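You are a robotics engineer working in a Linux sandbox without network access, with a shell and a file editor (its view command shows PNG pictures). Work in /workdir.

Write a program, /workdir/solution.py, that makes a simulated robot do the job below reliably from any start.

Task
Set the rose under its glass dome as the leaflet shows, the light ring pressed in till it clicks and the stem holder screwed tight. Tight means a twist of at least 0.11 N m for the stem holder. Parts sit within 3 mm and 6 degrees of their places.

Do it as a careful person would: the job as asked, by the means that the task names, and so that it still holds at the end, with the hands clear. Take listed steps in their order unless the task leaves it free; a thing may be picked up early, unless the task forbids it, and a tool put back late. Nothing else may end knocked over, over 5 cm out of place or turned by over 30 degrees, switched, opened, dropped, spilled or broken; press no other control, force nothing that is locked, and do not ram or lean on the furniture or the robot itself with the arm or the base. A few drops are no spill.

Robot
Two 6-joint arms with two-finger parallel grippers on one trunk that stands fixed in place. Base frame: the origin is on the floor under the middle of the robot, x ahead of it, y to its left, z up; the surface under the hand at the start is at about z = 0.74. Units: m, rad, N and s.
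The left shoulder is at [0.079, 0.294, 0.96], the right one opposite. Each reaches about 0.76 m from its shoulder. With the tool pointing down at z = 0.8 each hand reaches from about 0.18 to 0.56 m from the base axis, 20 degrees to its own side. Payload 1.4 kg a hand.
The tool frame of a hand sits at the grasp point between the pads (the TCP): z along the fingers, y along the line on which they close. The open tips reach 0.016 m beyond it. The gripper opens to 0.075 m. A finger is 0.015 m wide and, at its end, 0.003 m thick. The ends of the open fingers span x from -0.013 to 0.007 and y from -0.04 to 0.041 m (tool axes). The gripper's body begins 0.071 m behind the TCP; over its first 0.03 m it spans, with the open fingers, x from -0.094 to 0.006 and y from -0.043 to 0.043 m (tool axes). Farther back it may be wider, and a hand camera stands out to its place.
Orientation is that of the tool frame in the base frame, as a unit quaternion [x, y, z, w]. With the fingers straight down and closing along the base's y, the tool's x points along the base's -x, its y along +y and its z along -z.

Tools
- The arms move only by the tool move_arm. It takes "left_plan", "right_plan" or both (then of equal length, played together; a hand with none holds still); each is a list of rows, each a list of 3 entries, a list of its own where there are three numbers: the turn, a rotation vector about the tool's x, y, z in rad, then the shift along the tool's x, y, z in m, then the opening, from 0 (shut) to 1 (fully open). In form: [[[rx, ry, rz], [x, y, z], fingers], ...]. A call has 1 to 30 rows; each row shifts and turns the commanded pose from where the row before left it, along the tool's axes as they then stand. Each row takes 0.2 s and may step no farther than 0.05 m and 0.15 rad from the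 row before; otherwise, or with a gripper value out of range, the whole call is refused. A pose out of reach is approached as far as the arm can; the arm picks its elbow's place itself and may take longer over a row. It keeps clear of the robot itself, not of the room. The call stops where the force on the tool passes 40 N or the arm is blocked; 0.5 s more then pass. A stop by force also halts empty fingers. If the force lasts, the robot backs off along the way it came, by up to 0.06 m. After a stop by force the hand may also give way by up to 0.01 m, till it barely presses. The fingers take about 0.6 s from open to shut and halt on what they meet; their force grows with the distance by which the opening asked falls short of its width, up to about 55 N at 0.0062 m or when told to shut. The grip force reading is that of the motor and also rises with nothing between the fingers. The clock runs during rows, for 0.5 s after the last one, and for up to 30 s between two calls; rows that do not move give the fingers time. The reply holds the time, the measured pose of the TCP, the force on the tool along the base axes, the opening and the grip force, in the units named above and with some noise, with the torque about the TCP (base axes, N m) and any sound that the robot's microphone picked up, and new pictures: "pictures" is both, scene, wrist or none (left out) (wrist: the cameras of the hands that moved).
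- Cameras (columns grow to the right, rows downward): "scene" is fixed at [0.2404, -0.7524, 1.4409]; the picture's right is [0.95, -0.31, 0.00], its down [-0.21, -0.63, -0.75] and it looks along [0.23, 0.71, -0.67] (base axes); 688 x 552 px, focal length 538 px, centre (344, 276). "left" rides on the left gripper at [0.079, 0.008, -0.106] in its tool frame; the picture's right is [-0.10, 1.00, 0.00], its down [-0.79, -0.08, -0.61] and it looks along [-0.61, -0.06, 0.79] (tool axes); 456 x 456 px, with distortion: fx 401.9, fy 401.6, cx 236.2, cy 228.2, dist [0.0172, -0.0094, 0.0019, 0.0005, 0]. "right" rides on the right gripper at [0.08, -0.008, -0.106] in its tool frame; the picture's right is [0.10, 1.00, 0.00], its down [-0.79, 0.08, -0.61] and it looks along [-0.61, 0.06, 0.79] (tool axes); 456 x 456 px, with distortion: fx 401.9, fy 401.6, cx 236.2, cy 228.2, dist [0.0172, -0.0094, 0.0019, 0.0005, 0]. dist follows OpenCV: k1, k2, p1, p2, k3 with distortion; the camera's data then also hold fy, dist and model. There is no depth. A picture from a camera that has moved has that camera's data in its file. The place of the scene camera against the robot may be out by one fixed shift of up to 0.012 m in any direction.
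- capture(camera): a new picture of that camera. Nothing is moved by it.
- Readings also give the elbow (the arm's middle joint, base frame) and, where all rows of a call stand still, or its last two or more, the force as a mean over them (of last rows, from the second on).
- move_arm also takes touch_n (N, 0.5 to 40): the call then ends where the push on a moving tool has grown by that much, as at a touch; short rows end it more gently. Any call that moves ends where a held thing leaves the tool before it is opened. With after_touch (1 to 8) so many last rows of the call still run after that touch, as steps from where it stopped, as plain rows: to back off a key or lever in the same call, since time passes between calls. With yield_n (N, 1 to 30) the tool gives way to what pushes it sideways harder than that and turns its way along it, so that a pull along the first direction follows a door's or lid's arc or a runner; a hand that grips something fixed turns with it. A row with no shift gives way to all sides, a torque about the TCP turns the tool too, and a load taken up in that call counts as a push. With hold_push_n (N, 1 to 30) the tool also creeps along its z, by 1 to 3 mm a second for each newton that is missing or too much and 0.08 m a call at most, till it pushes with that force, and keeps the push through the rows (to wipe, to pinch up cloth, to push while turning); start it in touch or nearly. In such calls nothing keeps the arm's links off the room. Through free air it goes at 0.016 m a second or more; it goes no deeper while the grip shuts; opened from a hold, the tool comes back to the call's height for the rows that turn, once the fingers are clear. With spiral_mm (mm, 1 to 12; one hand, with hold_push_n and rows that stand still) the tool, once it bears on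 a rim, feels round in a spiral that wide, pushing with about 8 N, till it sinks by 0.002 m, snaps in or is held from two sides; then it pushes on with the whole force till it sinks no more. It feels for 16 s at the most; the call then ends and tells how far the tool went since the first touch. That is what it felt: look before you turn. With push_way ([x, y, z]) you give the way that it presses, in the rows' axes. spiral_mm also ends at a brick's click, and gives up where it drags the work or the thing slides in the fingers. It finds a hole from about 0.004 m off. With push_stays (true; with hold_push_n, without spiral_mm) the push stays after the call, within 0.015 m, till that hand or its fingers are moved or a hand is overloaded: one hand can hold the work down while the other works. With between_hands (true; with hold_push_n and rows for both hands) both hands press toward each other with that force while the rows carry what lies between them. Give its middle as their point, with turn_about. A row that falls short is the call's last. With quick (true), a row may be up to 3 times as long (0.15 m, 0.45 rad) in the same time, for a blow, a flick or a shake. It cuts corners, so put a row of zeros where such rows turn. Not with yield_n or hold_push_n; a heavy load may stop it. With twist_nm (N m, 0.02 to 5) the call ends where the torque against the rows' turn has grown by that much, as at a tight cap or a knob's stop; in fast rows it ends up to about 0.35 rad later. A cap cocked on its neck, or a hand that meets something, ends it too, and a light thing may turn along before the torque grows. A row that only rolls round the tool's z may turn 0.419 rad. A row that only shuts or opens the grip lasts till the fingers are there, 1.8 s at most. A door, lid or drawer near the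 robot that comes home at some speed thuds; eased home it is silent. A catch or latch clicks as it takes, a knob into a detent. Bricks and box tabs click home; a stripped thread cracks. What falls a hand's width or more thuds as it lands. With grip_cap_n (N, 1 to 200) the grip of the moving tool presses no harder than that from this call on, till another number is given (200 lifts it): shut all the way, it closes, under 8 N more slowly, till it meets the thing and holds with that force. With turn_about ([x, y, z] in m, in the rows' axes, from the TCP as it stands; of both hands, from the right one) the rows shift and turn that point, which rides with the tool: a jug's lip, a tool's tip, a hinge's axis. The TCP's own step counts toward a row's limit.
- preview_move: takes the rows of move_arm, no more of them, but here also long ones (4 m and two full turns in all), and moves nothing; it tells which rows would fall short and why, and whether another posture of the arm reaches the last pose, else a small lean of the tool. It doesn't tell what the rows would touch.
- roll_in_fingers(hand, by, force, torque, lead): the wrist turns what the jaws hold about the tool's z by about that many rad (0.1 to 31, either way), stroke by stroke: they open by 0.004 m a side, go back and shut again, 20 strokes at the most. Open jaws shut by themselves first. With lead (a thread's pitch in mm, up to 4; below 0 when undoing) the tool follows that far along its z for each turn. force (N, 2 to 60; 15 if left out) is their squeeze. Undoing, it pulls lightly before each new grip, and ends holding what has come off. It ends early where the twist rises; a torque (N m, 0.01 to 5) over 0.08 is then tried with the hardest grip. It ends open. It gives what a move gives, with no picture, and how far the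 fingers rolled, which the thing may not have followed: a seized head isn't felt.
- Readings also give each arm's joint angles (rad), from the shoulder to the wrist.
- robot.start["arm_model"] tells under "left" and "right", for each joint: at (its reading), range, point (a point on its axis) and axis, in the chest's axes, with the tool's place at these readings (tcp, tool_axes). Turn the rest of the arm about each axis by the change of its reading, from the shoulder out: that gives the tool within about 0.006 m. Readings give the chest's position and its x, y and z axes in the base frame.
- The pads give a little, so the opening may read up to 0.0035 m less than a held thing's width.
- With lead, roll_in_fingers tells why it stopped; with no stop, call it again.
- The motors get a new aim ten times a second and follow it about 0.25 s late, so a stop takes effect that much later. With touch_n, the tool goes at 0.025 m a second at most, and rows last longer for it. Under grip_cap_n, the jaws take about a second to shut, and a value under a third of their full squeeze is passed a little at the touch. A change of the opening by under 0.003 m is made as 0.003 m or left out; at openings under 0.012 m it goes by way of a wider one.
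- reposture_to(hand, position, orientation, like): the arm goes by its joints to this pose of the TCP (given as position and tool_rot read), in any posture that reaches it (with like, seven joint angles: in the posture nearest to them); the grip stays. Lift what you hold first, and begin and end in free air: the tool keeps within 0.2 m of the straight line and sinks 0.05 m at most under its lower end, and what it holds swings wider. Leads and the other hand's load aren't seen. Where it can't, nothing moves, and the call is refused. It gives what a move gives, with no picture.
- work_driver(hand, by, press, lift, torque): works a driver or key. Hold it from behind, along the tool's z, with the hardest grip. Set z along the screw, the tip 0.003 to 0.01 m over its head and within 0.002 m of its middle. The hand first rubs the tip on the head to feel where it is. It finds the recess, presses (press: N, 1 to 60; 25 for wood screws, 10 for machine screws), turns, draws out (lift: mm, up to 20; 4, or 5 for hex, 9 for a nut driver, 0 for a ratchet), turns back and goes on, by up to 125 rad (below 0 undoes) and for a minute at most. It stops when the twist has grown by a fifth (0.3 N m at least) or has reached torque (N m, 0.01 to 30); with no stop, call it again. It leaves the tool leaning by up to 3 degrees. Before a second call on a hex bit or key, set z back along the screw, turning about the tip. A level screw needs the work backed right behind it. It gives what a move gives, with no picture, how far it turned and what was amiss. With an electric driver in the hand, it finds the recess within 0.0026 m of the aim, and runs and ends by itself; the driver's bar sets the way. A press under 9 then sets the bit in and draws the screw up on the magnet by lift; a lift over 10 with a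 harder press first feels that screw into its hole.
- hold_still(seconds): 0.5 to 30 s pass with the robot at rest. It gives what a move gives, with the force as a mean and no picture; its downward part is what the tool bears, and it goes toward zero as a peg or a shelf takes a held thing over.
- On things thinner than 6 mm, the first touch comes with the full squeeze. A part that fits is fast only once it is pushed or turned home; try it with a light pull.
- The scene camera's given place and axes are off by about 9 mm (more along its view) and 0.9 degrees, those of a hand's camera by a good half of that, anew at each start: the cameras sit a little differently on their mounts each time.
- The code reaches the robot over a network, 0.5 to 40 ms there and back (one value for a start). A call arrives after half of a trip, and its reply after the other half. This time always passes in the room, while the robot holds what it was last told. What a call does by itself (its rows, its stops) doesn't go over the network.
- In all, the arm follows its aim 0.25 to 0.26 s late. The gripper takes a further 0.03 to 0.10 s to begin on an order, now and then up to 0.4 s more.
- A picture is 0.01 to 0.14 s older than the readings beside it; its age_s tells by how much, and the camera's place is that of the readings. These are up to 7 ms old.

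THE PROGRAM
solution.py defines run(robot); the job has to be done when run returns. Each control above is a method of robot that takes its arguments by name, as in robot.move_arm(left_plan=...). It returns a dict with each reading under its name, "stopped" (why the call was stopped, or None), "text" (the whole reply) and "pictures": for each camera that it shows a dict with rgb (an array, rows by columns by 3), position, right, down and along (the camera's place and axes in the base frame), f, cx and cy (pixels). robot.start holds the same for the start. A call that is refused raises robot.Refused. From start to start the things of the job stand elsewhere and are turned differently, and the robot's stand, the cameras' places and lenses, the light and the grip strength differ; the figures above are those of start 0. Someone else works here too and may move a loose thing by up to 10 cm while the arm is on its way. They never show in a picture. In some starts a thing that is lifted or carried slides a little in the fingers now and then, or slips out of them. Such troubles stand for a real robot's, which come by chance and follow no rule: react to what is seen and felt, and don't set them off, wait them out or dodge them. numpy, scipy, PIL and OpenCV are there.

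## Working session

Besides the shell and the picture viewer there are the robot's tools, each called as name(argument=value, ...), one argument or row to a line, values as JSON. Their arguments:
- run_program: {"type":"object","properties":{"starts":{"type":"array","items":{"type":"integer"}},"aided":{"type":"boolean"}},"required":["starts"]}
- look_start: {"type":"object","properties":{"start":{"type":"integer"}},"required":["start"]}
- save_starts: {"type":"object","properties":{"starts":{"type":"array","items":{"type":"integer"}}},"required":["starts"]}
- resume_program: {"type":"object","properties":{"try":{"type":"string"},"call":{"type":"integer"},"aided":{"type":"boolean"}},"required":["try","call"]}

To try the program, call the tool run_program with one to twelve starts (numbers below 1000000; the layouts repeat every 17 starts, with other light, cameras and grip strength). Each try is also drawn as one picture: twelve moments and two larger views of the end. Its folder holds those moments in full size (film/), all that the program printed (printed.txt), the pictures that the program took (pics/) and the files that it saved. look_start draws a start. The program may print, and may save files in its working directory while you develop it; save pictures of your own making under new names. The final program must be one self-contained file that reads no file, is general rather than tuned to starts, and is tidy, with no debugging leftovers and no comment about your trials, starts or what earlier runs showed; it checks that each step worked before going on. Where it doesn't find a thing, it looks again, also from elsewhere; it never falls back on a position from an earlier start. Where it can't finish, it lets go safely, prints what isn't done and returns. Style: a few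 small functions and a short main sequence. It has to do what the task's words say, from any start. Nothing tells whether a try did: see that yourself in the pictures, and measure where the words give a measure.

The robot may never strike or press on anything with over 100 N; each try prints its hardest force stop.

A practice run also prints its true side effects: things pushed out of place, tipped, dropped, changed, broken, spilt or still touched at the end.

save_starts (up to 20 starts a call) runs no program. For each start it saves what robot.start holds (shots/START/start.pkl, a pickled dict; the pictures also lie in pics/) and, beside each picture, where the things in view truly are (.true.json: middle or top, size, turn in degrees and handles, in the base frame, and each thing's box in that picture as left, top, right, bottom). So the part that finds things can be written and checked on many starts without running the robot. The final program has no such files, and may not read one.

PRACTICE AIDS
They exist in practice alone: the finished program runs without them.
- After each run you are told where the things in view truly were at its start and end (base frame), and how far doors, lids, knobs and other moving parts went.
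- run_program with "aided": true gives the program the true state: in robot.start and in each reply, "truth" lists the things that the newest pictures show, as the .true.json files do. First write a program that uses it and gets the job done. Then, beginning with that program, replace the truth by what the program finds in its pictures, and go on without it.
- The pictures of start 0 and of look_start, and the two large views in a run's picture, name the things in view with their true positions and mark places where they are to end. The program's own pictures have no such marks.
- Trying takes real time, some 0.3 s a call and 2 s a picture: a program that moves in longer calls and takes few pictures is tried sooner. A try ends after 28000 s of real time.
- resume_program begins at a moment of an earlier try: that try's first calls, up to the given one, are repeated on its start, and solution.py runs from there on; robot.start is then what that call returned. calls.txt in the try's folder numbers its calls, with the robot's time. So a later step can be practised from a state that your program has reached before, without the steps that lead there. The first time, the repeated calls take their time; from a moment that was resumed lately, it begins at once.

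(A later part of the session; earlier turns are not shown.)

run_program(
  starts=[70,79,81,72,73,78,68,69,71,74,82,83],
  aided=true,
)

```text
start 70: the program ran to its end; ended at 2078 s after 1432 calls; force stops 0; side effects: none; picture: runs/052_start70/film.png
truly, at the start (base frame, m): marble plinth middle [0.475, -0.01, 0.767], turned -169.0 degrees; moss cushion middle [0.576, 0.12, 0.752], turned 46.0 degrees; leaf sprig middle [0.321, -0.043, 0.747], turned 179.0 degrees; rose head middle [0.257, -0.131, 0.761], turned -137.0 degrees; glass dome middle [0.493, -0.265, 0.822], turned -68.0 degrees; name plate middle [0.282, -0.292, 0.765], turned -80.0 degrees; light ring middle [0.348, 0.132, 0.746], turned 41.0 degrees; stem holder middle [0.588, 0.192, 0.751], turned -32.0 degrees; rose block middle [0.35, -0.195, 0.755], turned -90.0 degrees; plate block middle [0.282, -0.292, 0.75], turned -80.0 degrees; copper boiler middle [0.34, -0.545, 0.786], turned -90.0 degrees; leaflet middle [0.678, -0.19, 0.873], turned -93.0 degrees; onion head middle [0.455, -0.5, 0.77], turned -90.0 degrees
truly, at the end (base frame, m): marble plinth middle [0.452, -0.091, 0.767], turned -168.0 degrees; moss cushion middle [0.452, -0.091, 0.776], turned 3.0 degrees; leaf sprig middle [0.452, -0.091, 0.806], turned -170.0 degrees; rose head middle [0.453, -0.091, 0.844], turned 19.0 degrees; glass dome middle [0.452, -0.091, 0.843], turned -40.0 degrees; name plate middle [0.441, -0.036, 0.782], turned -168.0 degrees; light ring middle [0.452, -0.091, 0.771], turned 13.0 degrees; stem holder middle [0.452, -0.091, 0.805], turned -112.0 degrees; plate block middle [0.283, -0.292, 0.75], turned -79.0 degrees; copper boiler middle [0.34, -0.545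, 0.786], turned -90.0 degrees; rose block middle [0.35, -0.195, 0.755], turned -90.0 degrees; onion head middle [0.455, -0.5, 0.77], turned -90.0 degrees; stove sleeve middle [0.32, -0.665, 0.762], turned -90.0 degrees; petal column middle [0.45, -0.6, 0.768], turned -90.0 degrees

start 79: the program ran to its end; ended at 1834 s after 1423 calls; force stops 0; side effects: none; picture: runs/052_start79/film.png
truly, at the start (base frame, m): marble plinth middle [0.518, 0.183, 0.767], turned 69.0 degrees; moss cushion middle [0.315, 0.273, 0.752], turned 23.0 degrees; leaf sprig middle [0.666, 0.275, 0.747], turned -157.0 degrees; rose head middle [0.259, 0.194, 0.761], turned -110.0 degrees; glass dome middle [0.481, -0.126, 0.822], turned -133.0 degrees; name plate middle [0.296, -0.086, 0.765], turned -67.0 degrees; light ring middle [0.382, 0.134, 0.746], turned -86.0 degrees; stem holder middle [0.393, 0.32, 0.751], turned 104.0 degrees; plate block middle [0.296, -0.086, 0.75], turned -67.0 degrees; rose block middle [0.35, 0.005, 0.755], turned -90.0 degrees; copper boiler middle [0.34, -0.345, 0.786], turned -90.0 degrees
truly, at the end (base frame, m): marble plinth middle [0.498, 0.196, 0.767], turned -8.0 degrees; moss cushion middle [0.497, 0.196, 0.776], turned 15.0 degrees; leaf sprig middle [0.499, 0.197, 0.806], turned 171.0 degrees; rose head middle [0.5, 0.198, 0.844], turned 24.0 degrees; glass dome middle [0.497, 0.196, 0.843], turned -106.0 degrees; name plate middle [0.489, 0.141, 0.782], turned -8.0 degrees; light ring middle [0.498, 0.196, 0.771], turned -77.0 degrees; stem holder middle [0.498, 0.196, 0.805], turned -158.0 degrees; copper boiler middle [0.34, -0.345, 0.786], turned -90.0 degrees; stove sleeve middle [0.32, -0.465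, 0.762], turned -90.0 degrees; petal column middle [0.45, -0.4, 0.768], turned -90.0 degrees; onion head middle [0.455, -0.3, 0.77], turned -90.0 degrees; rose water bottle middle [0.315, -0.665, 0.782], turned -90.0 degrees; plate block middle [0.297, -0.086, 0.75], turned -67.0 degrees; slate base middle [0.445, -0.595, 0.754], turned -90.0 degrees

start 81: the program ran to its end; ended at 1518 s after 1153 calls; force stops 0; side effects: none; picture: runs/052_start81/film.png
truly, at the start (base frame, m): marble plinth middle [0.448, -0.035, 0.767], turned 101.0 degrees; moss cushion middle [0.499, 0.115, 0.752], turned -108.0 degrees; leaf sprig middle [0.423, 0.153, 0.747], turned -68.0 degrees; rose head middle [0.301, -0.143, 0.761], turned -179.0 degrees; glass dome middle [0.469, -0.286, 0.822], turned -156.0 degrees; light ring middle [0.327, 0.194, 0.746], turned -44.0 degrees; stem holder middle [0.311, 0.014, 0.751], turned 54.0 degrees; rose block middle [0.35, -0.195, 0.755], turned -90.0 degrees; plate block middle [0.297, -0.285, 0.75], turned -101.0 degrees; leaflet middle [0.708, -0.248, 0.873], turned -103.0 degrees
truly, at the end (base frame, m): marble plinth middle [0.426, -0.048, 0.767], turned 168.0 degrees; moss cushion middle [0.427, -0.048, 0.776], turned -164.0 degrees; leaf sprig middle [0.426, -0.047, 0.806], turned -13.0 degrees; rose head middle [0.424, -0.047, 0.844], turned 108.0 degrees; glass dome middle [0.427, -0.048, 0.843], turned -121.0 degrees; name plate middle [0.438, 0.007, 0.782], turned 168.0 degrees; light ring middle [0.426, -0.048, 0.771], turned -103.0 degrees; stem holder middle [0.426, -0.048, 0.805], turned 150.0 degrees; plate block middle [0.298, -0.284, 0.75], turned -100.0 degrees; copper boiler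 middle [0.34, -0.545, 0.786], turned -90.0 degrees; rose block middle [0.35, -0.195, 0.755], turned -90.0 degrees; onion head middle [0.455, -0.5, 0.77], turned -90.0 degrees; stove sleeve middle [0.32, -0.665, 0.762], turned -90.0 degrees; petal column middle [0.45, -0.6, 0.768], turned -90.0 degrees

start 72: the program ran to its end; ended at 1914 s after 1353 calls; force stops 0; side effects: none; picture: runs/052_start72/film.png
truly, at the start (base frame, m): marble plinth middle [0.497, 0.023, 0.767], turned -89.0 degrees; moss cushion middle [0.267, 0.04, 0.752], turned -88.0 degrees; leaf sprig middle [0.369, 0.083, 0.747], turned -55.0 degrees; rose head middle [0.341, 0.198, 0.761], turned 80.0 degrees; glass dome middle [0.53, -0.14, 0.822], turned 85.0 degrees; name plate middle [0.351, -0.202, 0.765], turned -67.0 degrees; light ring middle [0.635, 0.196, 0.746], turned -49.0 degrees; stem holder middle [0.456, 0.182, 0.751], turned -148.0 degrees; rose block middle [0.35, -0.095, 0.755], turned -90.0 degrees; plate block middle [0.351, -0.202, 0.75], turned -67.0 degrees
truly, at the end (base frame, m): marble plinth middle [0.439, -0.013, 0.767], turned -94.0 degrees; moss cushion middle [0.44, -0.014, 0.776], turned -72.0 degrees; leaf sprig middle [0.439, -0.013, 0.806], turned -95.0 degrees; rose head middle [0.439, -0.014, 0.844], turned 35.0 degrees; glass dome middle [0.44, -0.014, 0.843], turned 101.0 degrees; name plate middle [0.383, -0.009, 0.782], turned -95.0 degrees; light ring middle [0.439, -0.013, 0.771], turned -82.0 degrees; stem holder middle [0.439, -0.013, 0.805], turned -58.0 degrees; copper boiler middle [0.34, -0.445, 0.786], turned -90.0 degrees; stove sleeve middle [0.32, -0.565, 0.762], turned -90.0 degrees; plate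 block middle [0.352, -0.201, 0.75], turned -67.0 degrees; onion head middle [0.455, -0.4, 0.77], turned -90.0 degrees; petal column middle [0.45, -0.5, 0.768], turned -90.0 degrees; rose block middle [0.35, -0.095, 0.755], turned -90.0 degrees

start 73: the program ran to its end; ended at 1509 s after 1156 calls; force stops 0; side effects: none; picture: runs/052_start73/film.png
truly, at the start (base frame, m): marble plinth middle [0.471, -0.032, 0.767], turned -175.0 degrees; moss cushion middle [0.499, 0.167, 0.752], turned 12.0 degrees; leaf sprig middle [0.362, 0.098, 0.747], turned -111.0 degrees; rose head middle [0.258, -0.305, 0.761], turned 22.0 degrees; glass dome middle [0.475, -0.189, 0.822], turned -128.0 degrees; name plate middle [0.407, -0.352, 0.765], turned -79.0 degrees; light ring middle [0.607, 0.144, 0.746], turned -107.0 degrees; stem holder middle [0.356, -0.067, 0.751], turned 20.0 degrees; rose block middle [0.3, -0.195, 0.755], turned -90.0 degrees; plate block middle [0.407, -0.352, 0.75], turned -79.0 degrees; leaflet middle [0.692, -0.135, 0.873], turned -94.0 degrees
truly, at the end (base frame, m): marble plinth middle [0.437, 0.016, 0.767], turned -101.0 degrees; moss cushion middle [0.437, 0.016, 0.776], turned -16.0 degrees; leaf sprig middle [0.437, 0.016, 0.806], turned -103.0 degrees; rose head middle [0.438, 0.014, 0.844], turned 124.0 degrees; glass dome middle [0.437, 0.016, 0.843], turned -108.0 degrees; name plate middle [0.382, 0.027, 0.782], turned -101.0 degrees; light ring middle [0.437, 0.016, 0.771], turned -111.0 degrees; stem holder middle [0.437, 0.016, 0.805], turned -87.0 degrees; copper boiler middle [0.29, -0.545, 0.786], turned -90.0 degrees; rose block middle [0.3, -0.195, 0.755], turned -90.0 degrees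; plate block middle [0.408, -0.351, 0.75], turned -79.0 degrees; onion head middle [0.405, -0.5, 0.77], turned -90.0 degrees; stove sleeve middle [0.27, -0.665, 0.762], turned -90.0 degrees; petal column middle [0.4, -0.6, 0.768], turned -90.0 degrees

start 78: the program ran to its end; ended at 1762 s after 1353 calls; force stops 0; side effects: none; picture: runs/052_start78/film.png
truly, at the start (base frame, m): marble plinth middle [0.68, 0.09, 0.767], turned 91.0 degrees; moss cushion middle [0.56, 0.171, 0.752], turned 116.0 degrees; leaf sprig middle [0.455, 0.224, 0.747], turned 136.0 degrees; rose head middle [0.458, -0.023, 0.761], turned -17.0 degrees; glass dome middle [0.402, 0.112, 0.822], turned -43.0 degrees; name plate middle [0.582, -0.04, 0.765], turned -62.0 degrees; light ring middle [0.353, 0.208, 0.746], turned 153.0 degrees; stem holder middle [0.39, 0.424, 0.751], turned -72.0 degrees; rose block middle [0.527, 0.039, 0.755], turned -45.0 degrees; plate block middle [0.582, -0.04, 0.75], turned -62.0 degrees
truly, at the end (base frame, m): marble plinth middle [0.327, 0.332, 0.767], turned -6.0 degrees; moss cushion middle [0.328, 0.332, 0.776], turned 155.0 degrees; leaf sprig middle [0.327, 0.332, 0.806], turned 176.0 degrees; rose head middle [0.328, 0.334, 0.844], turned 123.0 degrees; glass dome middle [0.327, 0.333, 0.843], turned -5.0 degrees; name plate middle [0.321, 0.276, 0.782], turned -6.0 degrees; light ring middle [0.327, 0.332, 0.771], turned 101.0 degrees; stem holder middle [0.327, 0.332, 0.805], turned -16.0 degrees

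start 68: the program ran to its end; ended at 1529 s after 1162 calls; force stops 0; side effects: none; picture: runs/052_start68/film.png
truly, at the start (base frame, m): marble plinth middle [0.549, 0.172, 0.767], turned -1.0 degrees; moss cushion middle [0.33, 0.075, 0.752], turned -122.0 degrees; leaf sprig middle [0.703, 0.024, 0.747], turned 29.0 degrees; rose head middle [0.373, -0.41, 0.761], turned 39.0 degrees; glass dome middle [0.55, -0.227, 0.822], turned -82.0 degrees; name plate middle [0.489, -0.361, 0.765], turned -55.0 degrees; light ring middle [0.354, -0.076, 0.746], turned 141.0 degrees; stem holder middle [0.429, 0.016, 0.751], turned 149.0 degrees; rose block middle [0.4, -0.195, 0.755], turned -90.0 degrees; plate block middle [0.489, -0.361, 0.75], turned -55.0 degrees
truly, at the end (base frame, m): marble plinth middle [0.468, 0.124, 0.767], turned -59.0 degrees; moss cushion middle [0.468, 0.124, 0.776], turned -105.0 degrees; leaf sprig middle [0.468, 0.125, 0.806], turned -58.0 degrees; rose head middle [0.466, 0.126, 0.844], turned 154.0 degrees; glass dome middle [0.468, 0.125, 0.843], turned -53.0 degrees; name plate middle [0.42, 0.096, 0.782], turned -59.0 degrees; light ring middle [0.468, 0.124, 0.771], turned 174.0 degrees; stem holder middle [0.468, 0.124, 0.805], turned -21.0 degrees; copper boiler middle [0.381, -0.55, 0.786], turned -92.0 degrees; rose block middle [0.4, -0.195, 0.755], turned -90.0 degrees; plate block middle [0.489, -0.36, 0.75], turned -55.0 degrees; stove sleeve middle [0.37, -0.665, 0.762], turned -90.0 degrees; onion head middle [0.505, -0.5, 0.77], turned -90.0 degrees

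start 69: the program ran to its end; ended at 1794 s after 1346 calls; force stops 0; side effects: none; picture: runs/052_start69/film.png
truly, at the start (base frame, m): marble plinth middle [0.369, -0.117, 0.767], turned 165.0 degrees; moss cushion middle [0.549, -0.124, 0.752], turned -170.0 degrees; leaf sprig middle [0.574, -0.048, 0.747], turned -25.0 degrees; rose head middle [0.622, -0.276, 0.761], turned 80.0 degrees; glass dome middle [0.509, -0.284, 0.822], turned -85.0 degrees; name plate middle [0.514, -0.418, 0.765], turned -91.0 degrees; light ring middle [0.351, 0.072, 0.746], turned 137.0 degrees; stem holder middle [0.447, 0.038, 0.751], turned -113.0 degrees; rose block middle [0.4, -0.245, 0.755], turned -90.0 degrees; plate block middle [0.514, -0.418, 0.75], turned -91.0 degrees; onion head middle [0.505, -0.55, 0.77], turned -90.0 degrees
truly, at the end (base frame, m): marble plinth middle [0.424, -0.083, 0.767], turned -104.0 degrees; moss cushion middle [0.424, -0.084, 0.776], turned -155.0 degrees; leaf sprig middle [0.424, -0.083, 0.806], turned -107.0 degrees; rose head middle [0.421, -0.083, 0.844], turned 33.0 degrees; glass dome middle [0.425, -0.083, 0.843], turned -48.0 degrees; name plate middle [0.369, -0.069, 0.782], turned -105.0 degrees; light ring middle [0.424, -0.083, 0.771], turned 130.0 degrees; stem holder middle [0.424, -0.083, 0.805], turned -58.0 degrees; rose block middle [0.4, -0.245, 0.755], turned -90.0 degrees; copper boiler middle [0.39, -0.595, 0.786], turned -90.0 degrees; plate block middle [0.515, -0.419, 0.75], turned -91.0 degrees; onion head middle [0.505, -0.55, 0.77], turned -90.0 degrees

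start 71: the program ran to its end; ended at 1660 s after 1247 calls; force stops 0; side effects: none; picture: runs/052_start71/film.png
truly, at the start (base frame, m): marble plinth middle [0.495, 0.104, 0.767], turned 143.0 degrees; moss cushion middle [0.638, 0.248, 0.752], turned -58.0 degrees; leaf sprig middle [0.503, 0.287, 0.747], turned -142.0 degrees; rose head middle [0.304, -0.126, 0.761], turned 91.0 degrees; glass dome middle [0.52, -0.247, 0.822], turned 80.0 degrees; name plate middle [0.524, -0.123, 0.765], turned -67.0 degrees; light ring middle [0.387, 0.262, 0.746], turned 91.0 degrees; stem holder middle [0.713, 0.231, 0.751], turned -67.0 degrees; rose block middle [0.4, -0.045, 0.755], turned -90.0 degrees; plate block middle [0.524, -0.123, 0.75], turned -67.0 degrees; onion head middle [0.505, -0.35, 0.77], turned -90.0 degrees
truly, at the end (base frame, m): marble plinth middle [0.444, 0.086, 0.767], turned -115.0 degrees; moss cushion middle [0.444, 0.086, 0.776], turned -88.0 degrees; leaf sprig middle [0.444, 0.086, 0.806], turned -117.0 degrees; rose head middle [0.444, 0.085, 0.844], turned 130.0 degrees; glass dome middle [0.445, 0.086, 0.843], turned 131.0 degrees; name plate middle [0.393, 0.109, 0.782], turned -114.0 degrees; light ring middle [0.444, 0.086, 0.771], turned 68.0 degrees; stem holder middle [0.444, 0.086, 0.805], turned -112.0 degrees; copper boiler middle [0.39, -0.395, 0.786], turned -90.0 degrees; stove sleeve middle [0.37, -0.515, 0.762], turned -90.0 degrees; petal column middle [0.5, -0.45, 0.768], turned -90.0 degrees; onion head middle [0.505, -0.35, 0.77], turned -90.0 degrees

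start 74: the program ran to its end; ended at 1531 s after 1175 calls; force stops 0; side effects: none; picture: runs/052_start74/film.png
truly, at the start (base frame, m): marble plinth middle [0.39, 0.2, 0.767], turned -16.0 degrees; moss cushion middle [0.53, 0.358, 0.752], turned -129.0 degrees; leaf sprig middle [0.555, 0.268, 0.747], turned -159.0 degrees; rose head middle [0.603, 0.064, 0.761], turned 39.0 degrees; glass dome middle [0.585, -0.171, 0.822], turned 98.0 degrees; name plate middle [0.37, -0.165, 0.765], turned -69.0 degrees; light ring middle [0.604, 0.172, 0.746], turned 49.0 degrees; stem holder middle [0.414, 0.377, 0.751], turned -8.0 degrees; rose block middle [0.4, -0.045, 0.755], turned -90.0 degrees; plate block middle [0.37, -0.165, 0.75], turned -69.0 degrees; copper boiler middle [0.39, -0.395, 0.786], turned -90.0 degrees
truly, at the end (base frame, m): marble plinth middle [0.429, 0.107, 0.767], turned -31.0 degrees; moss cushion middle [0.43, 0.107, 0.776], turned -156.0 degrees; leaf sprig middle [0.429, 0.107, 0.806], turned 148.0 degrees; rose head middle [0.431, 0.109, 0.844], turned 82.0 degrees; glass dome middle [0.43, 0.107, 0.843], turned 128.0 degrees; name plate middle [0.4, 0.059, 0.782], turned -31.0 degrees; light ring middle [0.429, 0.107, 0.771], turned 33.0 degrees; stem holder middle [0.429, 0.107, 0.805], turned -35.0 degrees; copper boiler middle [0.39, -0.395, 0.786], turned -90.0 degrees; stove sleeve middle [0.37, -0.515, 0.762], turned -90.0 degrees; plate block middle [0.371, -0.165, 0.75], turned -69.0 degrees; petal column middle [0.5, -0.45, 0.768], turned -90.0 degrees; onion head middle [0.505, -0.35, 0.77], turned -90.0 degrees; rose water bottle middle [0.365, -0.715, 0.782], turned -90.0 degrees

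start 82: the program ran to its end; ended at 1942 s after 1127 calls; force stops 0; side effects: none; picture: runs/052_start82/film.png
truly, at the start (base frame, m): marble plinth middle [0.513, 0.151, 0.767], turned 44.0 degrees; moss cushion middle [0.519, 0.311, 0.752], turned 100.0 degrees; leaf sprig middle [0.478, 0.405, 0.747], turned 40.0 degrees; rose head middle [0.311, 0.214, 0.761], turned -156.0 degrees; glass dome middle [0.508, -0.123, 0.822], turned -175.0 degrees; name plate middle [0.399, -0.099, 0.765], turned -115.0 degrees; light ring middle [0.318, 0.377, 0.746], turned -68.0 degrees; stem holder middle [0.613, 0.442, 0.751], turned 18.0 degrees; rose block middle [0.35, 0.005, 0.755], turned -90.0 degrees; plate block middle [0.399, -0.099, 0.75], turned -115.0 degrees; copper boiler middle [0.34, -0.345, 0.786], turned -90.0 degrees
truly, at the end (base frame, m): marble plinth middle [0.461, 0.101, 0.767], turned -39.0 degrees; moss cushion middle [0.461, 0.101, 0.776], turned 70.0 degrees; leaf sprig middle [0.462, 0.101, 0.806], turned -40.0 degrees; rose head middle [0.461, 0.1, 0.844], turned 56.0 degrees; glass dome middle [0.425, -0.201, 0.788], turned 152.0 degrees; name plate middle [0.399, -0.099, 0.765], turned -115.0 degrees; light ring middle [0.461, 0.101, 0.771], turned -120.0 degrees; stem holder middle [0.461, 0.101, 0.805], turned 73.0 degrees; copper boiler middle [0.34, -0.345, 0.786], turned -90.0 degrees; stove sleeve middle [0.32, -0.465, 0.762], turned -90.0 degrees; petal column middle [0.45, -0.4, 0.768], turned -90.0 degrees; onion head middle [0.455, -0.3, 0.77], turned -90.0 degrees; rose water bottle middle [0.315, -0.665, 0.782], turned -90.0 degrees; slate base middle [0.445, -0.595, 0.754], turned -90.0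 degrees; plate block middle [0.399, -0.099, 0.75], turned -115.0 degrees

start 83: the program ran to its end; ended at 2208 s after 1705 calls; force stops 0; side effects: none; picture: runs/052_start83/film.png
truly, at the start (base frame, m): marble plinth middle [0.571, -0.101, 0.767], turned 5.0 degrees; moss cushion middle [0.486, 0.168, 0.752], turned 8.0 degrees; leaf sprig middle [0.542, 0.035, 0.747], turned 116.0 degrees; rose head middle [0.307, -0.253, 0.761], turned -76.0 degrees; glass dome middle [0.527, -0.308, 0.822], turned -144.0 degrees; name plate middle [0.407, -0.331, 0.765], turned -83.0 degrees; light ring middle [0.405, -0.083, 0.746], turned 85.0 degrees; stem holder middle [0.418, 0.03, 0.751], turned -36.0 degrees; rose block middle [0.4, -0.195, 0.755], turned -90.0 degrees; plate block middle [0.407, -0.331, 0.75], turned -83.0 degrees; onion head middle [0.505, -0.5, 0.77], turned -90.0 degrees
truly, at the end (base frame, m): marble plinth middle [0.386, 0.149, 0.767], turned 3.0 degrees; moss cushion middle [0.386, 0.149, 0.776], turned -3.0 degrees; leaf sprig middle [0.385, 0.149, 0.806], turned -179.0 degrees; rose head middle [0.383, 0.148, 0.844], turned 132.0 degrees; glass dome middle [0.385, 0.149, 0.843], turned -101.0 degrees; name plate middle [0.388, 0.092, 0.782], turned 3.0 degrees; light ring middle [0.386, 0.149, 0.771], turned 87.0 degrees; stem holder middle [0.386, 0.149, 0.805], turned -90.0 degrees; plate block middle [0.409, -0.332, 0.75], turned -83.0 degrees; copper boiler middle [0.39, -0.545, 0.786], turned -90.0 degrees; rose block middle [0.4, -0.195, 0.755], turned -90.0 degrees; stove sleeve middle [0.37, -0.665, 0.762], turned -90.0 degrees; onion head middle [0.505, -0.5, 0.77], turned -90.0 degrees
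```

```bash
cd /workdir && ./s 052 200
```

```text
== 052_start68
1075 1434s AGAIN the plate is not where it was seen
1162 1529s END ring=-0-0 y233 t0 z24-37 moss=-0-0 y314 t0 z24-48 holder=-0-0 y38 t0 z48-82 sprig=-11 y1 t0 z59-74 rose=-3-1 y213 t4 z60-149 dome=-11 y6 t0 z21-186 plate=-1-56 y0 t0 z29-56
== 052_start69
175 326s AGAIN out of the left arms reach
1346 1794s END ring=00 y234 t0 z24-37 moss=10 y309 t0 z24-48 holder=00 y46 t0 z48-82 sprig=00 y357 t0 z59-74 rose=1-3 y137 t5 z60-149 dome=-01 y56 t0 z21-186 plate=-0-57 y359 t0 z29-56
== 052_start70
252 379s AGAIN the moss is not where it was seen
398 592s AGAIN the holder is not where it was seen
509 879s AGAIN left hand: the held thing left the tool
527 929s AGAIN the holder is not where it was seen
1019 1558s AGAIN out of the right arms reach
1432 2078s END ring=00 y181 t0 z24-37 moss=00 y171 t0 z24-48 holder=00 y56 t0 z48-82 sprig=00 y358 t0 z59-74 rose=-10 y187 t0 z62-147 dome=00 y128 t0 z21-186 plate=-1-56 y0 t0 z29-56
== 052_start71
106 234s AGAIN left hand: the held thing left the tool
444 676s AGAIN right hand: the held thing left the tool
1247 1660s END ring=00 y183 t0 z24-37 moss=00 y27 t0 z24-48 holder=00 y3 t0 z48-82 sprig=00 y358 t0 z59-74 rose=10 y245 t0 z62-147 dome=-01 y246 t0 z21-186 plate=1-56 y1 t0 z29-56
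== 052_start72
800 1104s AGAIN the sprig is not in the fingers
892 1363s FUTILE the sprig is nowhere to be seen 31 y0 t26 z62-107
1353 1914s END ring=00 y12 t0 z24-37 moss=11 y22 t0 z24-48 holder=00 y36 t0 z48-82 sprig=00 y359 t0 z59-74 rose=10 y129 t0 z62-147 dome=11 y195 t0 z21-186 plate=-0-56 y359 t0 z29-56
== 052_start73
1156 1509s END ring=00 y350 t0 z24-37 moss=00 y85 t0 z24-48 holder=00 y14 t0 z48-82 sprig=00 y358 t0 z59-74 rose=21 y225 t5 z60-149 dome=00 y353 t0 z21-186 plate=-0-56 y0 t0 z29-56
== 052_start74
247 401s AGAIN the moss is not where it was seen
380 581s AGAIN left hand: the held thing left the tool
1175 1531s END ring=00 y64 t0 z24-37 moss=11 y235 t0 z24-48 holder=00 y356 t0 z48-82 sprig=00 y179 t0 z59-74 rose=13 y113 t4 z60-149 dome=11 y159 t0 z21-186 plate=-0-56 y0 t0 z29-56
== 052_start78
87 210s AGAIN the plinth is not where it was seen
770 1102s AGAIN left hand: the held thing left the tool
1221 1592s AGAIN right hand: the held thing left the tool
1353 1762s END ring=00 y107 t0 z24-37 moss=10 y161 t0 z24-48 holder=00 y350 t0 z48-82 sprig=00 y182 t0 z59-74 rose=12 y129 t4 z60-149 dome=-01 y1 t0 z21-186 plate=-0-56 y0 t0 z29-56
== 052_start79
399 601s AGAIN the holder is not where it was seen
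741 1063s AGAIN left hand: the held thing left the tool
1423 1834s END ring=00 y291 t0 z24-37 moss=-1-0 y23 t0 z24-48 holder=00 y210 t0 z48-82 sprig=11 y179 t0 z59-74 rose=22 y32 t4 z60-149 dome=-1-0 y262 t0 z21-186 plate=-1-56 y0 t0 z29-56
== 052_start81
478 673s !! move_arm None {} "right hand out of reach approached as far as the arm can: row 1 row 1: the arm cant take that pose from this posture; short by 0.0 m and 0.052 rad"
478 673s AGAIN the right arm fell short
1153 1518s END ring=00 y89 t0 z24-37 moss=-1-0 y28 t0 z24-48 holder=00 y342 t0 z48-82 sprig=0-1 y179 t0 z59-74 rose=2-1 y300 t5 z60-149 dome=-1-0 y71 t0 z21-186 plate=-0-56 y0 t0 z29-56
== 052_start82
373 568s AGAIN left hand: the held thing left the tool
886 1219s AGAIN right hand: the held thing left the tool
966 1456s FUTILE the dome is nowhere to be seen 162-257 y191 t90 z-19-115
966 1456s AGAIN the dome is nowhere to be seen
1044 1694s FUTILE the dome is nowhere to be seen 162-257 y191 t90 z-19-115
1044 1694s AGAIN the dome is nowhere to be seen
1124 1934s FUTILE the dome is nowhere to be seen 162-257 y191 t90 z-19-115
1126 1942s Error ersist| return stepbench thing| File "solution.py" line 1863 in install| bench.confirmbench.things"dome" # the one thing that is tall enough to be in the arms way| ~~~~~~~~~~~~~^^^^^^
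1127 1942s END ring=00 y279 t0 z24-37 moss=00 y109 t0 z24-48 holder=00 y112 t0 z48-82 sprig=11 y359 t0 z59-74 rose=1-1 y95 t1 z61-148 dome=162-257 y191 t90 z-19-115 plate=78-194 y284 t0 z12-39
== 052_start83
424 623s AGAIN right hand: the held thing left the tool
825 1156s AGAIN left hand: the held thing left the tool
1705 2208s END ring=00 y84 t0 z24-37 moss=00 y354 t0 z24-48 holder=00 y267 t0 z48-82 sprig=-10 y178 t0 z59-74 rose=-3-1 y129 t4 z60-149 dome=-10 y256 t0 z21-186 plate=-1-57 y0 t0 z29-56
```

```bash
cd /workdir && ./r 052_start82 860 905 200; grep -a "held thing left" runs/052_start82/log.txt | cut -c1-400; sed -n '880,890p' runs/052_start82/calls.txt | cut -c1-250
```

```text
866  v866 r dome: -0.3 1.6 -3.3 0.2 -0 -0.5 n=137 s=0.82 w=0.50
880  grip dome w 21.1 F 56.1 off -0.6 -0 -0.7 0.1 0.1 0.3
884  plan dome right 3 50.0 0.46 0.1 True
886  AGAIN stopped in row 6 right hand: the held thing left the tool
[373 568s] !! move_arm stopped in row 23 (left hand): the held thing left the tool; the commanded pose is now the measured one {} []
[373 568s] AGAIN stopped in row 23 (left hand): the held thing left the tool; the commanded pose is now the measured one
[688 986s] !! move_arm stopped in row 2 (left hand): the held thing left the tool; the commanded pose is now the measured one {} []
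[691 990s] !! move_arm stopped in row 3 (left hand): the held thing left the tool; the commanded pose is now the measured one {} []
[886 1219s] !! move_arm stopped in row 6 (right hand): the held thing left the tool; the commanded pose is now the measured one {} []
[886 1219s] AGAIN stopped in row 6 (right hand): the held thing left the tool; the commanded pose is now the measured one
880 1212.0 s move_arm
881 1213.5 s move_arm
882 1214.2 s move_arm
883 1214.9 s move_arm
884 1215.7 s move_arm
885 1217.6 s move_arm
886 1219.2 s move_arm
887 1220.5 s move_arm
888 1222.2 s move_arm
889 1225.0 s move_arm
890 1227.5 s move_arm
```

View /workdir/runs/052_start82/film.png

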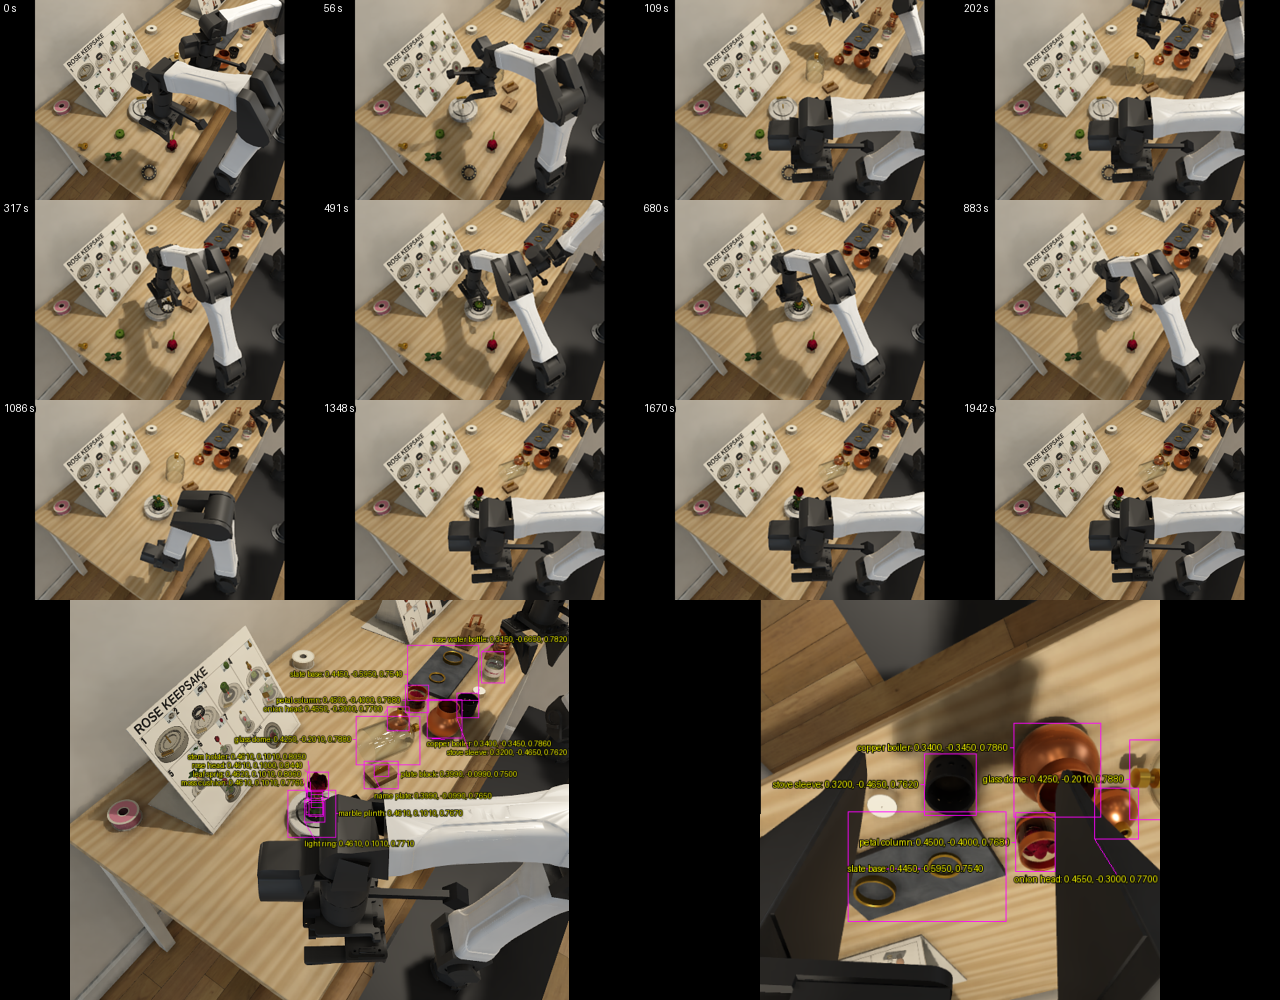

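```bash
cd /workdir && for d in runs/052_start*; do echo "== $d"; awk '/plan rose/{f=1} /frozen rose/{f=0} f' $d/log.txt | grep -a "plan rose\|started\|down\|SAT rose" | tail -4 | sed 's/array//g; s/np.float64//g; s/[][(),'"'"']//g; s/\. / /g' | tr -s ' ' | cut -d' ' -f1,3- | cut -c1-120; done
```

```text
== runs/052_start68
861 plan rose right 11 74.0 0.47 0.12 True
907 started 0.2 0.1 11.7 -0.5 0.4 -6.7 T:-21 y207 t1 z74-160
918 down 0.4 0.5 -0.1 0.1 0.2 0.4 -0.2 -0.1 0 T:-01 y213 t2 z62-148
927 SAT rose 0.3 -0.2 -1.2 -2.2 -2.5 108.7 True T:-3-1 y213 t4 z60-149
== runs/052_start69
1041 plan rose left 9 62.0 0.42 -0.09 True
1095 started 0.4 -0.9 11.7 -0.9 1.3 -0.2 T:00 y137 t2 z74-160
1109 down 0.3 -0.3 -0.2 0.1 0.1 0.1 0.1 1.1 -0.2 T:00 y137 t1 z62-148
1118 SAT rose 1 0.6 -0.5 3.3 -1.8 53.8 True T:1-3 y137 t5 z60-149
== runs/052_start70
1076 plan rose left 9 62.0 0.45 -0.09 True
1124 started -0.1 -0.4 11.5 -0.7 0.7 3.8 T:-10 y191 t2 z73-160
1135 down -0.3 -1 0.3 -0.1 0.3 -0 -0.3 0.8 1.4 T:-10 y187 t1 z62-148
1144 SAT rose -0.5 0.7 0.2 0.8 0.6 121.2 True T:-10 y187 t0 z62-147
== runs/052_start71
916 plan rose right 10 68.0 0.44 0.09 True
965 started -0.7 0 13.5 0 0.1 9 T:0-1 y255 t1 z75-162
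978 down -0.4 -2 -0.3 -0.1 0.1 -1 -0.4 -0.2 1.1 T:-01 y245 t1 z62-148
989 SAT rose 0.9 0.6 -1.3 -0 -0.2 169.7 True T:10 y245 t0 z62-147
== runs/052_start72
1040 plan rose left 11 74.0 0.44 -0.01 True
1088 started -0.4 0.2 15 0.4 0.6 0.6 T:10 y131 t0 z75-161
1102 down 2.4 -0.3 0.7 0.4 -1 -0.4 -1.4 0.8 3 T:10 y129 t1 z62-147
1112 SAT rose -0.5 0.5 0.5 1.5 0.5 45.5 True T:10 y129 t0 z62-147
== runs/052_start73
855 plan rose right 9 62.0 0.44 0.01 True
903 started -0.2 -0.1 11.5 -0.1 -0.4 -8.2 T:0-1 y216 t1 z73-158
916 down 1.4 0.6 0.5 0.3 -0.4 0.3 0.2 -0.4 1.4 T:00 y224 t1 z62-148
925 SAT rose 0.2 0.1 -0.8 1.2 3.8 137.8 True T:21 y225 t5 z60-149
== runs/052_start74
828 plan rose left 10 68.0 0.42 0.12 True
876 started -0.1 -0.5 11.3 0.4 0.4 -2.4 T:1-0 y111 t1 z73-159
886 down -1.1 -0.2 0.3 0.4 0.2 -0.2 0.7 0.4 0.8 T:1-1 y113 t1 z63-149
895 SAT rose 0.3 0.7 -0 -1.7 -0.8 -0.9 True T:-02 y113 t4 z60-149
== runs/052_start78
981 started -4.5 -0.3 19.8 -1.3 2.5 -2.2 T:-1-0 y126 t7 z78-170
1021 started 0.4 0.3 14.3 -0 -0.8 -1 T:-02 y128 t2 z76-163
1032 down 0.9 -0 0.1 -0.3 0 -0.4 -0.6 0.2 1 T:-02 y129 t3 z62-150
1041 SAT rose -0.7 0.6 -0.2 -0.1 0.9 59.9 True T:12 y129 t4 z60-149
== runs/052_start79
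942 plan rose left 5 55.0 0.5 0.19 True
1002 started -0.2 -0.7 13 0.5 0.3 1.6 T:22 y34 t2 z75-161
1014 down -0.2 -0.4 -0.1 0.6 0.1 0.3 0.5 0 0.5 T:11 y33 t2 z61-148
1021 SAT rose -0.2 -0.5 -0.7 1.3 2.8 99.7 True T:21 y32 t4 z60-149
== runs/052_start81
793 plan rose right 9 62.0 0.43 -0.05 True
836 started -0.2 0.6 13.4 0.8 -1.3 -4.3 T:10 y299 t0 z76-161
849 down -3.1 0.7 0.4 -0.3 0.4 0.3 1.1 -0.1 0.9 T:11 y300 t2 z63-149
859 SAT rose -0.3 -0 -0.7 -4.3 2.2 -133 True T:2-1 y300 t5 z60-149
== runs/052_start82
788 plan rose left 8 56.0 0.45 0.1 True
832 started -0.6 -0 13.4 -1.2 -0.4 4.6 T:-11 y99 t1 z75-161
844 down -1.9 -0.4 -0.2 -0.2 0.4 0 0 -0.8 1.6 T:00 y95 t0 z62-147
853 SAT rose -0.3 -0.2 0.2 1.8 -0.4 14.3 True T:1-1 y95 t1 z61-148
== runs/052_start83
1333 plan rose right 8 56.0 0.38 0.15 True
1383 started -0 0.5 11.9 0.5 -1.4 -5.2 T:-10 y120 t1 z75-161
1392 down -5.6 -1.1 0.1 -0.1 1.2 -0.4 -0.6 -0.9 1.2 T:-2-1 y128 t3 z63-150
1403 SAT rose 0.1 -0.3 -0.9 -1.3 -3.1 43.8 True T:-3-1 y129 t4 z60-149
```

```bash
cd /workdir && grep -a "plan \|frozen\|AGAIN\|started\|down\|unreach" runs/052_start83/log.txt | sed 's/array//g; s/np.float64//g; s/[][(),'"'"']//g; s/\. / /g' | tr -s ' ' | cut -d' ' -f1,3- | cut -c1-110; cat tmp/u7.py; cat dev/drop.py; cat dev/off.py
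```

```text
81 frozen survey
84 plan plinth right 7 30.0 0.38 0.15 True
116 plan plinth right 7 30.0 0.38 0.15 True
156 frozen plinth
161 plan ring left 2 15.0 0.38 0.15 True
183 plan ring left 2 15.0 0.38 0.15 True
221 down 0.1 -0.6 2.8 0.1 0.2 -0.4 -0.2 0.9 11.4 T:-0-1 y84 t1 z28-42
247 frozen ring
252 plan moss left 1 0.0 0.38 0.15 True
274 plan moss left 1 0.0 0.38 0.15 True
321 down 0.5 0.2 2 -0.4 -0.5 0.5 0 0.2 6.9 T:1-0 y354 t3 z26-53
326 frozen moss
333 plan holder left 9 105.0 0.43 0.04 False
367 plan holder left 9 105.0 0.43 0.04 False
392 plan holder right 7 70.0 0.43 0.03 False
423 plan holder right 7 70.0 0.43 0.03 False
424 AGAIN stopped in row 1 right hand: the held thing left the tool; the commanded pose is now the measured on
437 plan holder right 7 70.0 0.43 0.03 False
466 plan holder right 7 70.0 0.43 0.03 False
489 plan holder left 0 0.0 0.38 0.15 True
514 plan holder left 0 0.0 0.38 0.15 True
556 down -0.3 -0.4 2.5 -0.5 -0.1 0.4 0.1 2.3 11.1 T:00 y261 t0 z52-86
746 frozen holder
752 plan sprig left 3 25.0 0.38 0.15 True
793 plan sprig left 3 25.0 0.38 0.15 True
825 AGAIN stopped in row 1 left hand: the held thing left the tool; the commanded pose is now the measured one
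827 plan sprig left 3 25.0 0.38 0.15 True
880 started 0.3 0.8 15.4 0.7 -2 0.6 T:-10 y181 t5 z72-93
893 down -0.4 0.6 0.1 0.2 0.1 -0.1 -0.3 -0.2 1 T:-10 y181 t3 z58-77
897 frozen sprig
902 plan rose right 3 90.0 0.49 -0.13 False
930 plan rose right 3 90.0 0.49 -0.13 False
949 plan rose right 9 62.0 0.38 0.15 True
973 plan rose right 9 62.0 0.38 0.15 True
1025 started -0.3 0.2 13.6 -0.4 -1.4 -8.4 T:-10 y114 t1 z75-161
1036 down -3.6 -1.5 0 -0.1 0.6 -0.2 -0.6 0.3 2 T:-0-2 y123 t2 z62-149
1044 frozen rose
1048 plan dome right 3 50.0 0.38 0.15 True
1076 plan dome right 3 50.0 0.38 0.15 True
1188 down -0 -0.4 0.2 -0.1 0.5 0.1 -0.1 -2.3 -2.1 T:00 y259 t1 z21-188
1206 frozen dome
1206 plan dome left 3 50.0 0.38 0.15 True
1252 plan dome left 3 50.0 0.38 0.15 True
1281 plan rose right 8 56.0 0.38 0.15 True
1333 plan rose right 8 56.0 0.38 0.15 True
1383 started -0 0.5 11.9 0.5 -1.4 -5.2 T:-10 y120 t1 z75-161
1392 down -5.6 -1.1 0.1 -0.1 1.2 -0.4 -0.6 -0.9 1.2 T:-2-1 y128 t3 z63-150
1403 frozen rose
1410 plan dome left 2 40.0 0.38 0.15 True
1438 plan dome left 2 40.0 0.38 0.15 True
1541 down 1.7 -0.5 5 0 1 0.4 -2.1 0.4 4.8 T:3-2 y256 t2 z27-195
1571 down 1.5 -0.4 4.5 -0.1 -0.2 0 -2.6 1.4 4.7 T:3-1 y255 t0 z28-193
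1605 down 0.4 -1.2 0.3 -0.3 -0 0.2 0.3 -0.7 -1.5 T:01 y256 t0 z22-188
1613 frozen dome
1613 plan plate right 1 54.0 0.38 0.09 True
1647 plan plate right 1 54.0 0.38 0.09 True
1692 down 0.2 -0.4 0.5 0.1 -0.4 0.6 0.8 0.3 -0.2 T:0-56 y1 t1 z30-58
1698 frozen plate
exec(open('/workdir/dev/off.py').read())
for arg in sys.argv[1:]:
    run,tag,first,last,name=arg.split(':'); first,last=int(first),int(last)
    b=thaw(f'/workdir/runs/{run}/{tag}.bench',None); th=b.things[name]; th.forget(); print(run,name)
    for f in sorted(glob.glob(f'/workdir/runs/{run}/v*.pkl')):
        n=int(f[-8:-4])
        if n<first or n>last: continue
        v=kept(f); t=v.truth.get(TRUE[name],{}); t0=time.time(); track(v,th,b.known(th))
        print('  ',n,t.get('centre'),t.get('yaw'),t.get('tilt'),th.known,[([r is p.rest for r in th.rests].index(True),*mm(p.spot)[[0,1,2,5]].round().astype(int).tolist(),round(p.belief)) for p in th.places],'%.1fs'%(time.time()-t0))
    if th.known:
        goals=level(b.plinth.pose)[None]@HANDLING[name].seat
        try:
            for k in range(4):
                t0=time.time(); acc=access(b,th); h,g,src,land,fin=plan(b,th,goals); print('   plan acc %.2f'%acc,h.name,HANDLING[name].grips.index(g),'tilt at source %.0f landing %.0f'%(180-np.degrees(lean(src@g.pose)),180-np.degrees(lean(land@g.pose))),mm(land)[:3],'lean %.0f'%np.degrees(lean(land)),fin,'%.0fs'%(time.time()-t0))
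                if fin: break
                rest=min([r for r in th.rests if not r.stand],key=lambda r:abs(lean(r.pose)-lean(land)))
                th.places=[Place(at(*apply(land,inv(rest.pose)[:3,3]))@rz(heading(land[:3,2] if lean(rest.pose)>1 else land[:3,0])),rest,100)]
        except Trouble as e: print('   ',e)


# forced drops, to practise the recoveries
_s = int(os.getcwd().split("start")[-1]); _rng = np.random.default_rng(_s)
DROPS = {n: int(_rng.integers(0, 4)) for n in _rng.permutation(["ring", "moss", "holder", "sprig", "rose"])[:2]}
if _s % 17 not in (2, 11, 13): DROPS["plate"] = int(_rng.integers(0, 4))
_play = Hand.play
def play(self, rows, rest=2, **o):
    th = self.load
    if th and th.name in DROPS and len(rows) >= 2:
        DROPS[th.name] -= 1
        if DROPS[th.name] < 0 or norm(links(self.side, self.aim)[6][:2, 3] - SPY[0].bench.plinth.pose[:2, 3]) < 0.06:
            del DROPS[th.name]
            _play(self, rows[:int(_rng.integers(1, len(rows) + 1))], 0)
            log("FORCED", th.name, mm(inv(SPY[0].bench.plinth.pose) @ th.pose)[:3])
            op, self.opening = self.opening, min(1, (self.width + .012) / STROKE)
            with suppress(Trouble): _play(self, [], 4)
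            self.opening = op
            with suppress(Trouble): _play(self, [], 6)
            self.aim = self.q.copy()
            raise Trouble("forced drop " + th.name)
    return _play(self, rows, rest, **o)
Hand.play = play
"""Offline helpers: exec the sources, rebuild kept views."""
import sys,glob,pickle,time; sys.path.insert(0,'/workdir')
exec(''.join(open(f).read() for f in sorted(glob.glob('/workdir/src/*.py'))))
from tools import load,truth,save,sheet,zoom
np.set_printoptions(precision=2,suppress=True,linewidth=180)
class FakeRobot:
    def __init__(s,start=0): s.start=load(start%17)
def pair(r):
    H={n:Hand(r,n) for n in('left','right')}; H['left'].other,H['right'].other=H['right'],H['left']; return H
def kept(path,hands=None,trim=True):
    o=pickle.load(open(path,'rb'))
    hands=hands or pair(FakeRobot()); h=hands[o['name']]
    h.other.q,h.other.width=o.get('other',(np.array([.6*h.other.side,-.3,.4,-.1,0,0]),.075))
    if trim and 'other_trim' in o: h.other.trim=o['other_trim'].copy()
    h.q,h.width=o['q'],o['width']
    if trim: h.trim=o['trim'].copy()
    v=View(h,o['picture']); v.raw=o['picture']['rgb']; v.truth=o['truth']; v.o=o
    return v
def mm(T):
    v=step_of(T); return np.r_[v[:3]*1e3,np.degrees(v[3:])]
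def crop(v,centre,half,k,draw=(),flip=True):
    """Zoomed crop round a world point; draw: list of (pixels, colour)."""
    c=np.round(v.project(np.array(centre,float))).astype(int) if len(centre)==3 else np.array(centre)
    M=np.array([[k,0,-(c[0]-half)*k],[0,k,-(c[1]-half)*k]],float)
    im=cv2.warpAffine(v.raw,M,(int(2*half*k),int(2*half*k)),flags=cv2.INTER_CUBIC)
    for uv,col in draw:
        for p in np.atleast_2d(uv)@M[:,:2].T+M[:,2]:
            if np.abs(p).max()<5000: cv2.circle(im,(int(round(p[0])),int(round(p[1]))),1,col,-1 if k>3 else 0)
    return np.ascontiguousarray(im[::-1,::-1]) if flip else im
def overlay(v,T,shape,reach=3):
    pts,n,tg,ok,_=match_shape(v,T,shape,reach); uv=v.project(apply(T,pts))
    return [(uv[ok],(0,255,255)),(uv[~ok],(255,0,255))]
def survey(s,run='007'):
    d=f'/workdir/runs/{run}_start{s}'; T,start=pickle.load(open(d+'/truth.pkl','rb')); trims,place=pickle.load(open(d+'/trim.pkl','rb'))
    r=FakeRobot(); r.start=start; hands=pair(r)
    for n in hands: hands[n].trim=trims[n]
    fs=[f for p in ('sl','cl','sr','cr') for f in sorted(glob.glob(d+f'/{p}[0-9].pkl'))]
    return [kept(f,hands,False) for f in fs],T,np.r_[np.array(place[:2])-T['marble plinth']['centre'][:2],0]
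def best_views(vs,P,n=3):
    """Views that show the points clear of the fingers, nearest first."""
    out=[]
    for v in vs:
        uv=v.project(P)
        if v.sees(uv).all(): out.append((norm(v.pose[:3,3]-P.mean(0)),v))
    return [v for d,v in sorted(out,key=lambda x:x[0])[:n]]
_h=open('/workdir/dev/hook.py').read()
exec(_h[_h.index('TRUE ='):_h.index('SPY = [None]')]); exec(_h[_h.index('def thaw'):_h.index('def report')])
def views_of(run,bench=None,last=9999):
    """All kept views of a run; with a bench, under its trims."""
    fs=[f for f in sorted(glob.glob(f'/workdir/runs/{run}/v0*.pkl')+glob.glob(f'/workdir/runs/{run}/v[1-9]*.pkl')) if int(f[-8:-4])<=last]; out=[]
    for f in fs:
        H=pair(FakeRobot())
        if bench:
            for h in bench.hands: H[h.name].trim=h.trim
        v=kept(f,H,not bench); v.n=int(f[-8:-4]); out.append(v)
    return out
```

```bash
cd /workdir && grep -a "again\|DOUBT" runs/05[012]_start*/log.txt | grep -av AGAIN | sed 's/array//g; s/np.float64//g; s/[][(),'"'"']//g; s/\. / /g; s/runs.//; s/.log.txt:/ /' | tr -s ' ' | grep -a "False\|DOUBT" | cut -c1-130; ./r 052_start83 1076 1206 130 | grep -a "miss\|line\|down\|dome part" | head -30;  ./r 052_start83 1438 1613 130 | grep -a "miss\|line\|down"
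```

```text
051_start59 1053 1447s DOUBT sprig -0.2 -0.1 -0.4 0.2 -0.1 -169.7 T:0-0 y11 t0 z59-74
051_start59 1060 1465s DOUBT sprig -0.2 -0.1 -0.3 0.2 -0.1 -169.4 T:0-0 y11 t0 z59-74
051_start62 1405 1970s DOUBT rose -1.4 -10 0.9 -4.9 -0.9 -75.1 T:-0-3 y203 t4 z60-149
051_start62 1418 2005s DOUBT rose 5.5 -8.6 -0.6 0 -6.1 -70.3 T:-0-3 y203 t4 z60-149
051_start67 983 1365s DOUBT rose 6.1 6.6 0.3 -0.6 -4.3 138.8 T:22 y211 t4 z60-149
052_start83 1197 1579s rose again -2.5 -7 58.4 -1.5 1.1 48.6 False T:-1-3 y123 t4 z60-149
052_start83 1197 1579s DOUBT dome -0.7 -0.6 -0.9 -0 -0 44.9 T:-1-1 y259 t0 z21-186
052_start83 1204 1598s rose again -0.9 -8 60.4 -3.1 0.7 49.2 False T:-1-3 y123 t4 z60-149
052_start83 1204 1598s DOUBT dome -1.9 -0.2 -1.2 -0 -0.1 44.9 T:-1-1 y259 t0 z21-186
1135  v1130 l dome part: 0.7 -6 -1.3 -2.5 0.8 0.1 n=306 s=0.71 w=0.87
1135  v1135 l dome part: 0.7 -6 -1.3 -2.5 0.8 0.1 n=306 s=0.71 w=0.87
1135  miss -4.7 -4.5 63.5 -1.5 2.5 0.1 T:1-3 y259 t3 z83-253
1166  v1162 l dome part: 1.8 -1 2.2 -0.1 -1 -0 n=289 s=0.67 w=0.87
1166  v1166 l dome part: 1.8 -1 2.2 -0.1 -1 -0 n=289 s=0.67 w=0.87
1166  miss -0.7 -1.3 18.4 -1.1 -1.1 -0.1 T:-2-2 y259 t1 z38-205
1188  down -0 -0.4 0.2 -0.1 0.5 0.1 -0.1 -2.3 -2.1 T:00 y259 t1 z21-188
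1197  v1193 l dome part: -0.7 -0.6 -0.9 -0 -0 -0.1 n=295 s=0.59 w=1.00
1197  v1197 l dome part: -0.7 -0.6 -0.9 -0 -0 -0.1 n=295 s=0.59 w=1.00
1204  v1201 l dome part: -1.2 0.3 -0.3 -0 -0 -0 n=223 s=0.49 w=0.89
1204  v1204 r dome part: -1.2 0.3 -0.3 -0 -0 -0 n=223 s=0.49 w=0.89
1488  miss -12.4 0.3 57.8 2.6 1.5 -0.2 T:-114 y256 t1 z87-255
1517  miss 2 1 25.7 -0.9 -1.7 -0.1 T:02 y255 t2 z47-215
1541  down 1.7 -0.5 5 0 1 0.4 -2.1 0.4 4.8 T:3-2 y256 t2 z27-195
1551  miss -0.5 -0.4 19.5 -0.3 1.6 0.8 T:2-1 y256 t2 z40-209
1571  down 1.5 -0.4 4.5 -0.1 -0.2 0 -2.6 1.4 4.7 T:3-1 y255 t0 z28-193
1582  miss 1.5 -1.4 18.8 -0.3 0.3 -0 T:1-2 y255 t1 z40-206
1605  down 0.4 -1.2 0.3 -0.3 -0 0.2 0.3 -0.7 -1.5 T:01 y256 t0 z22-188
```

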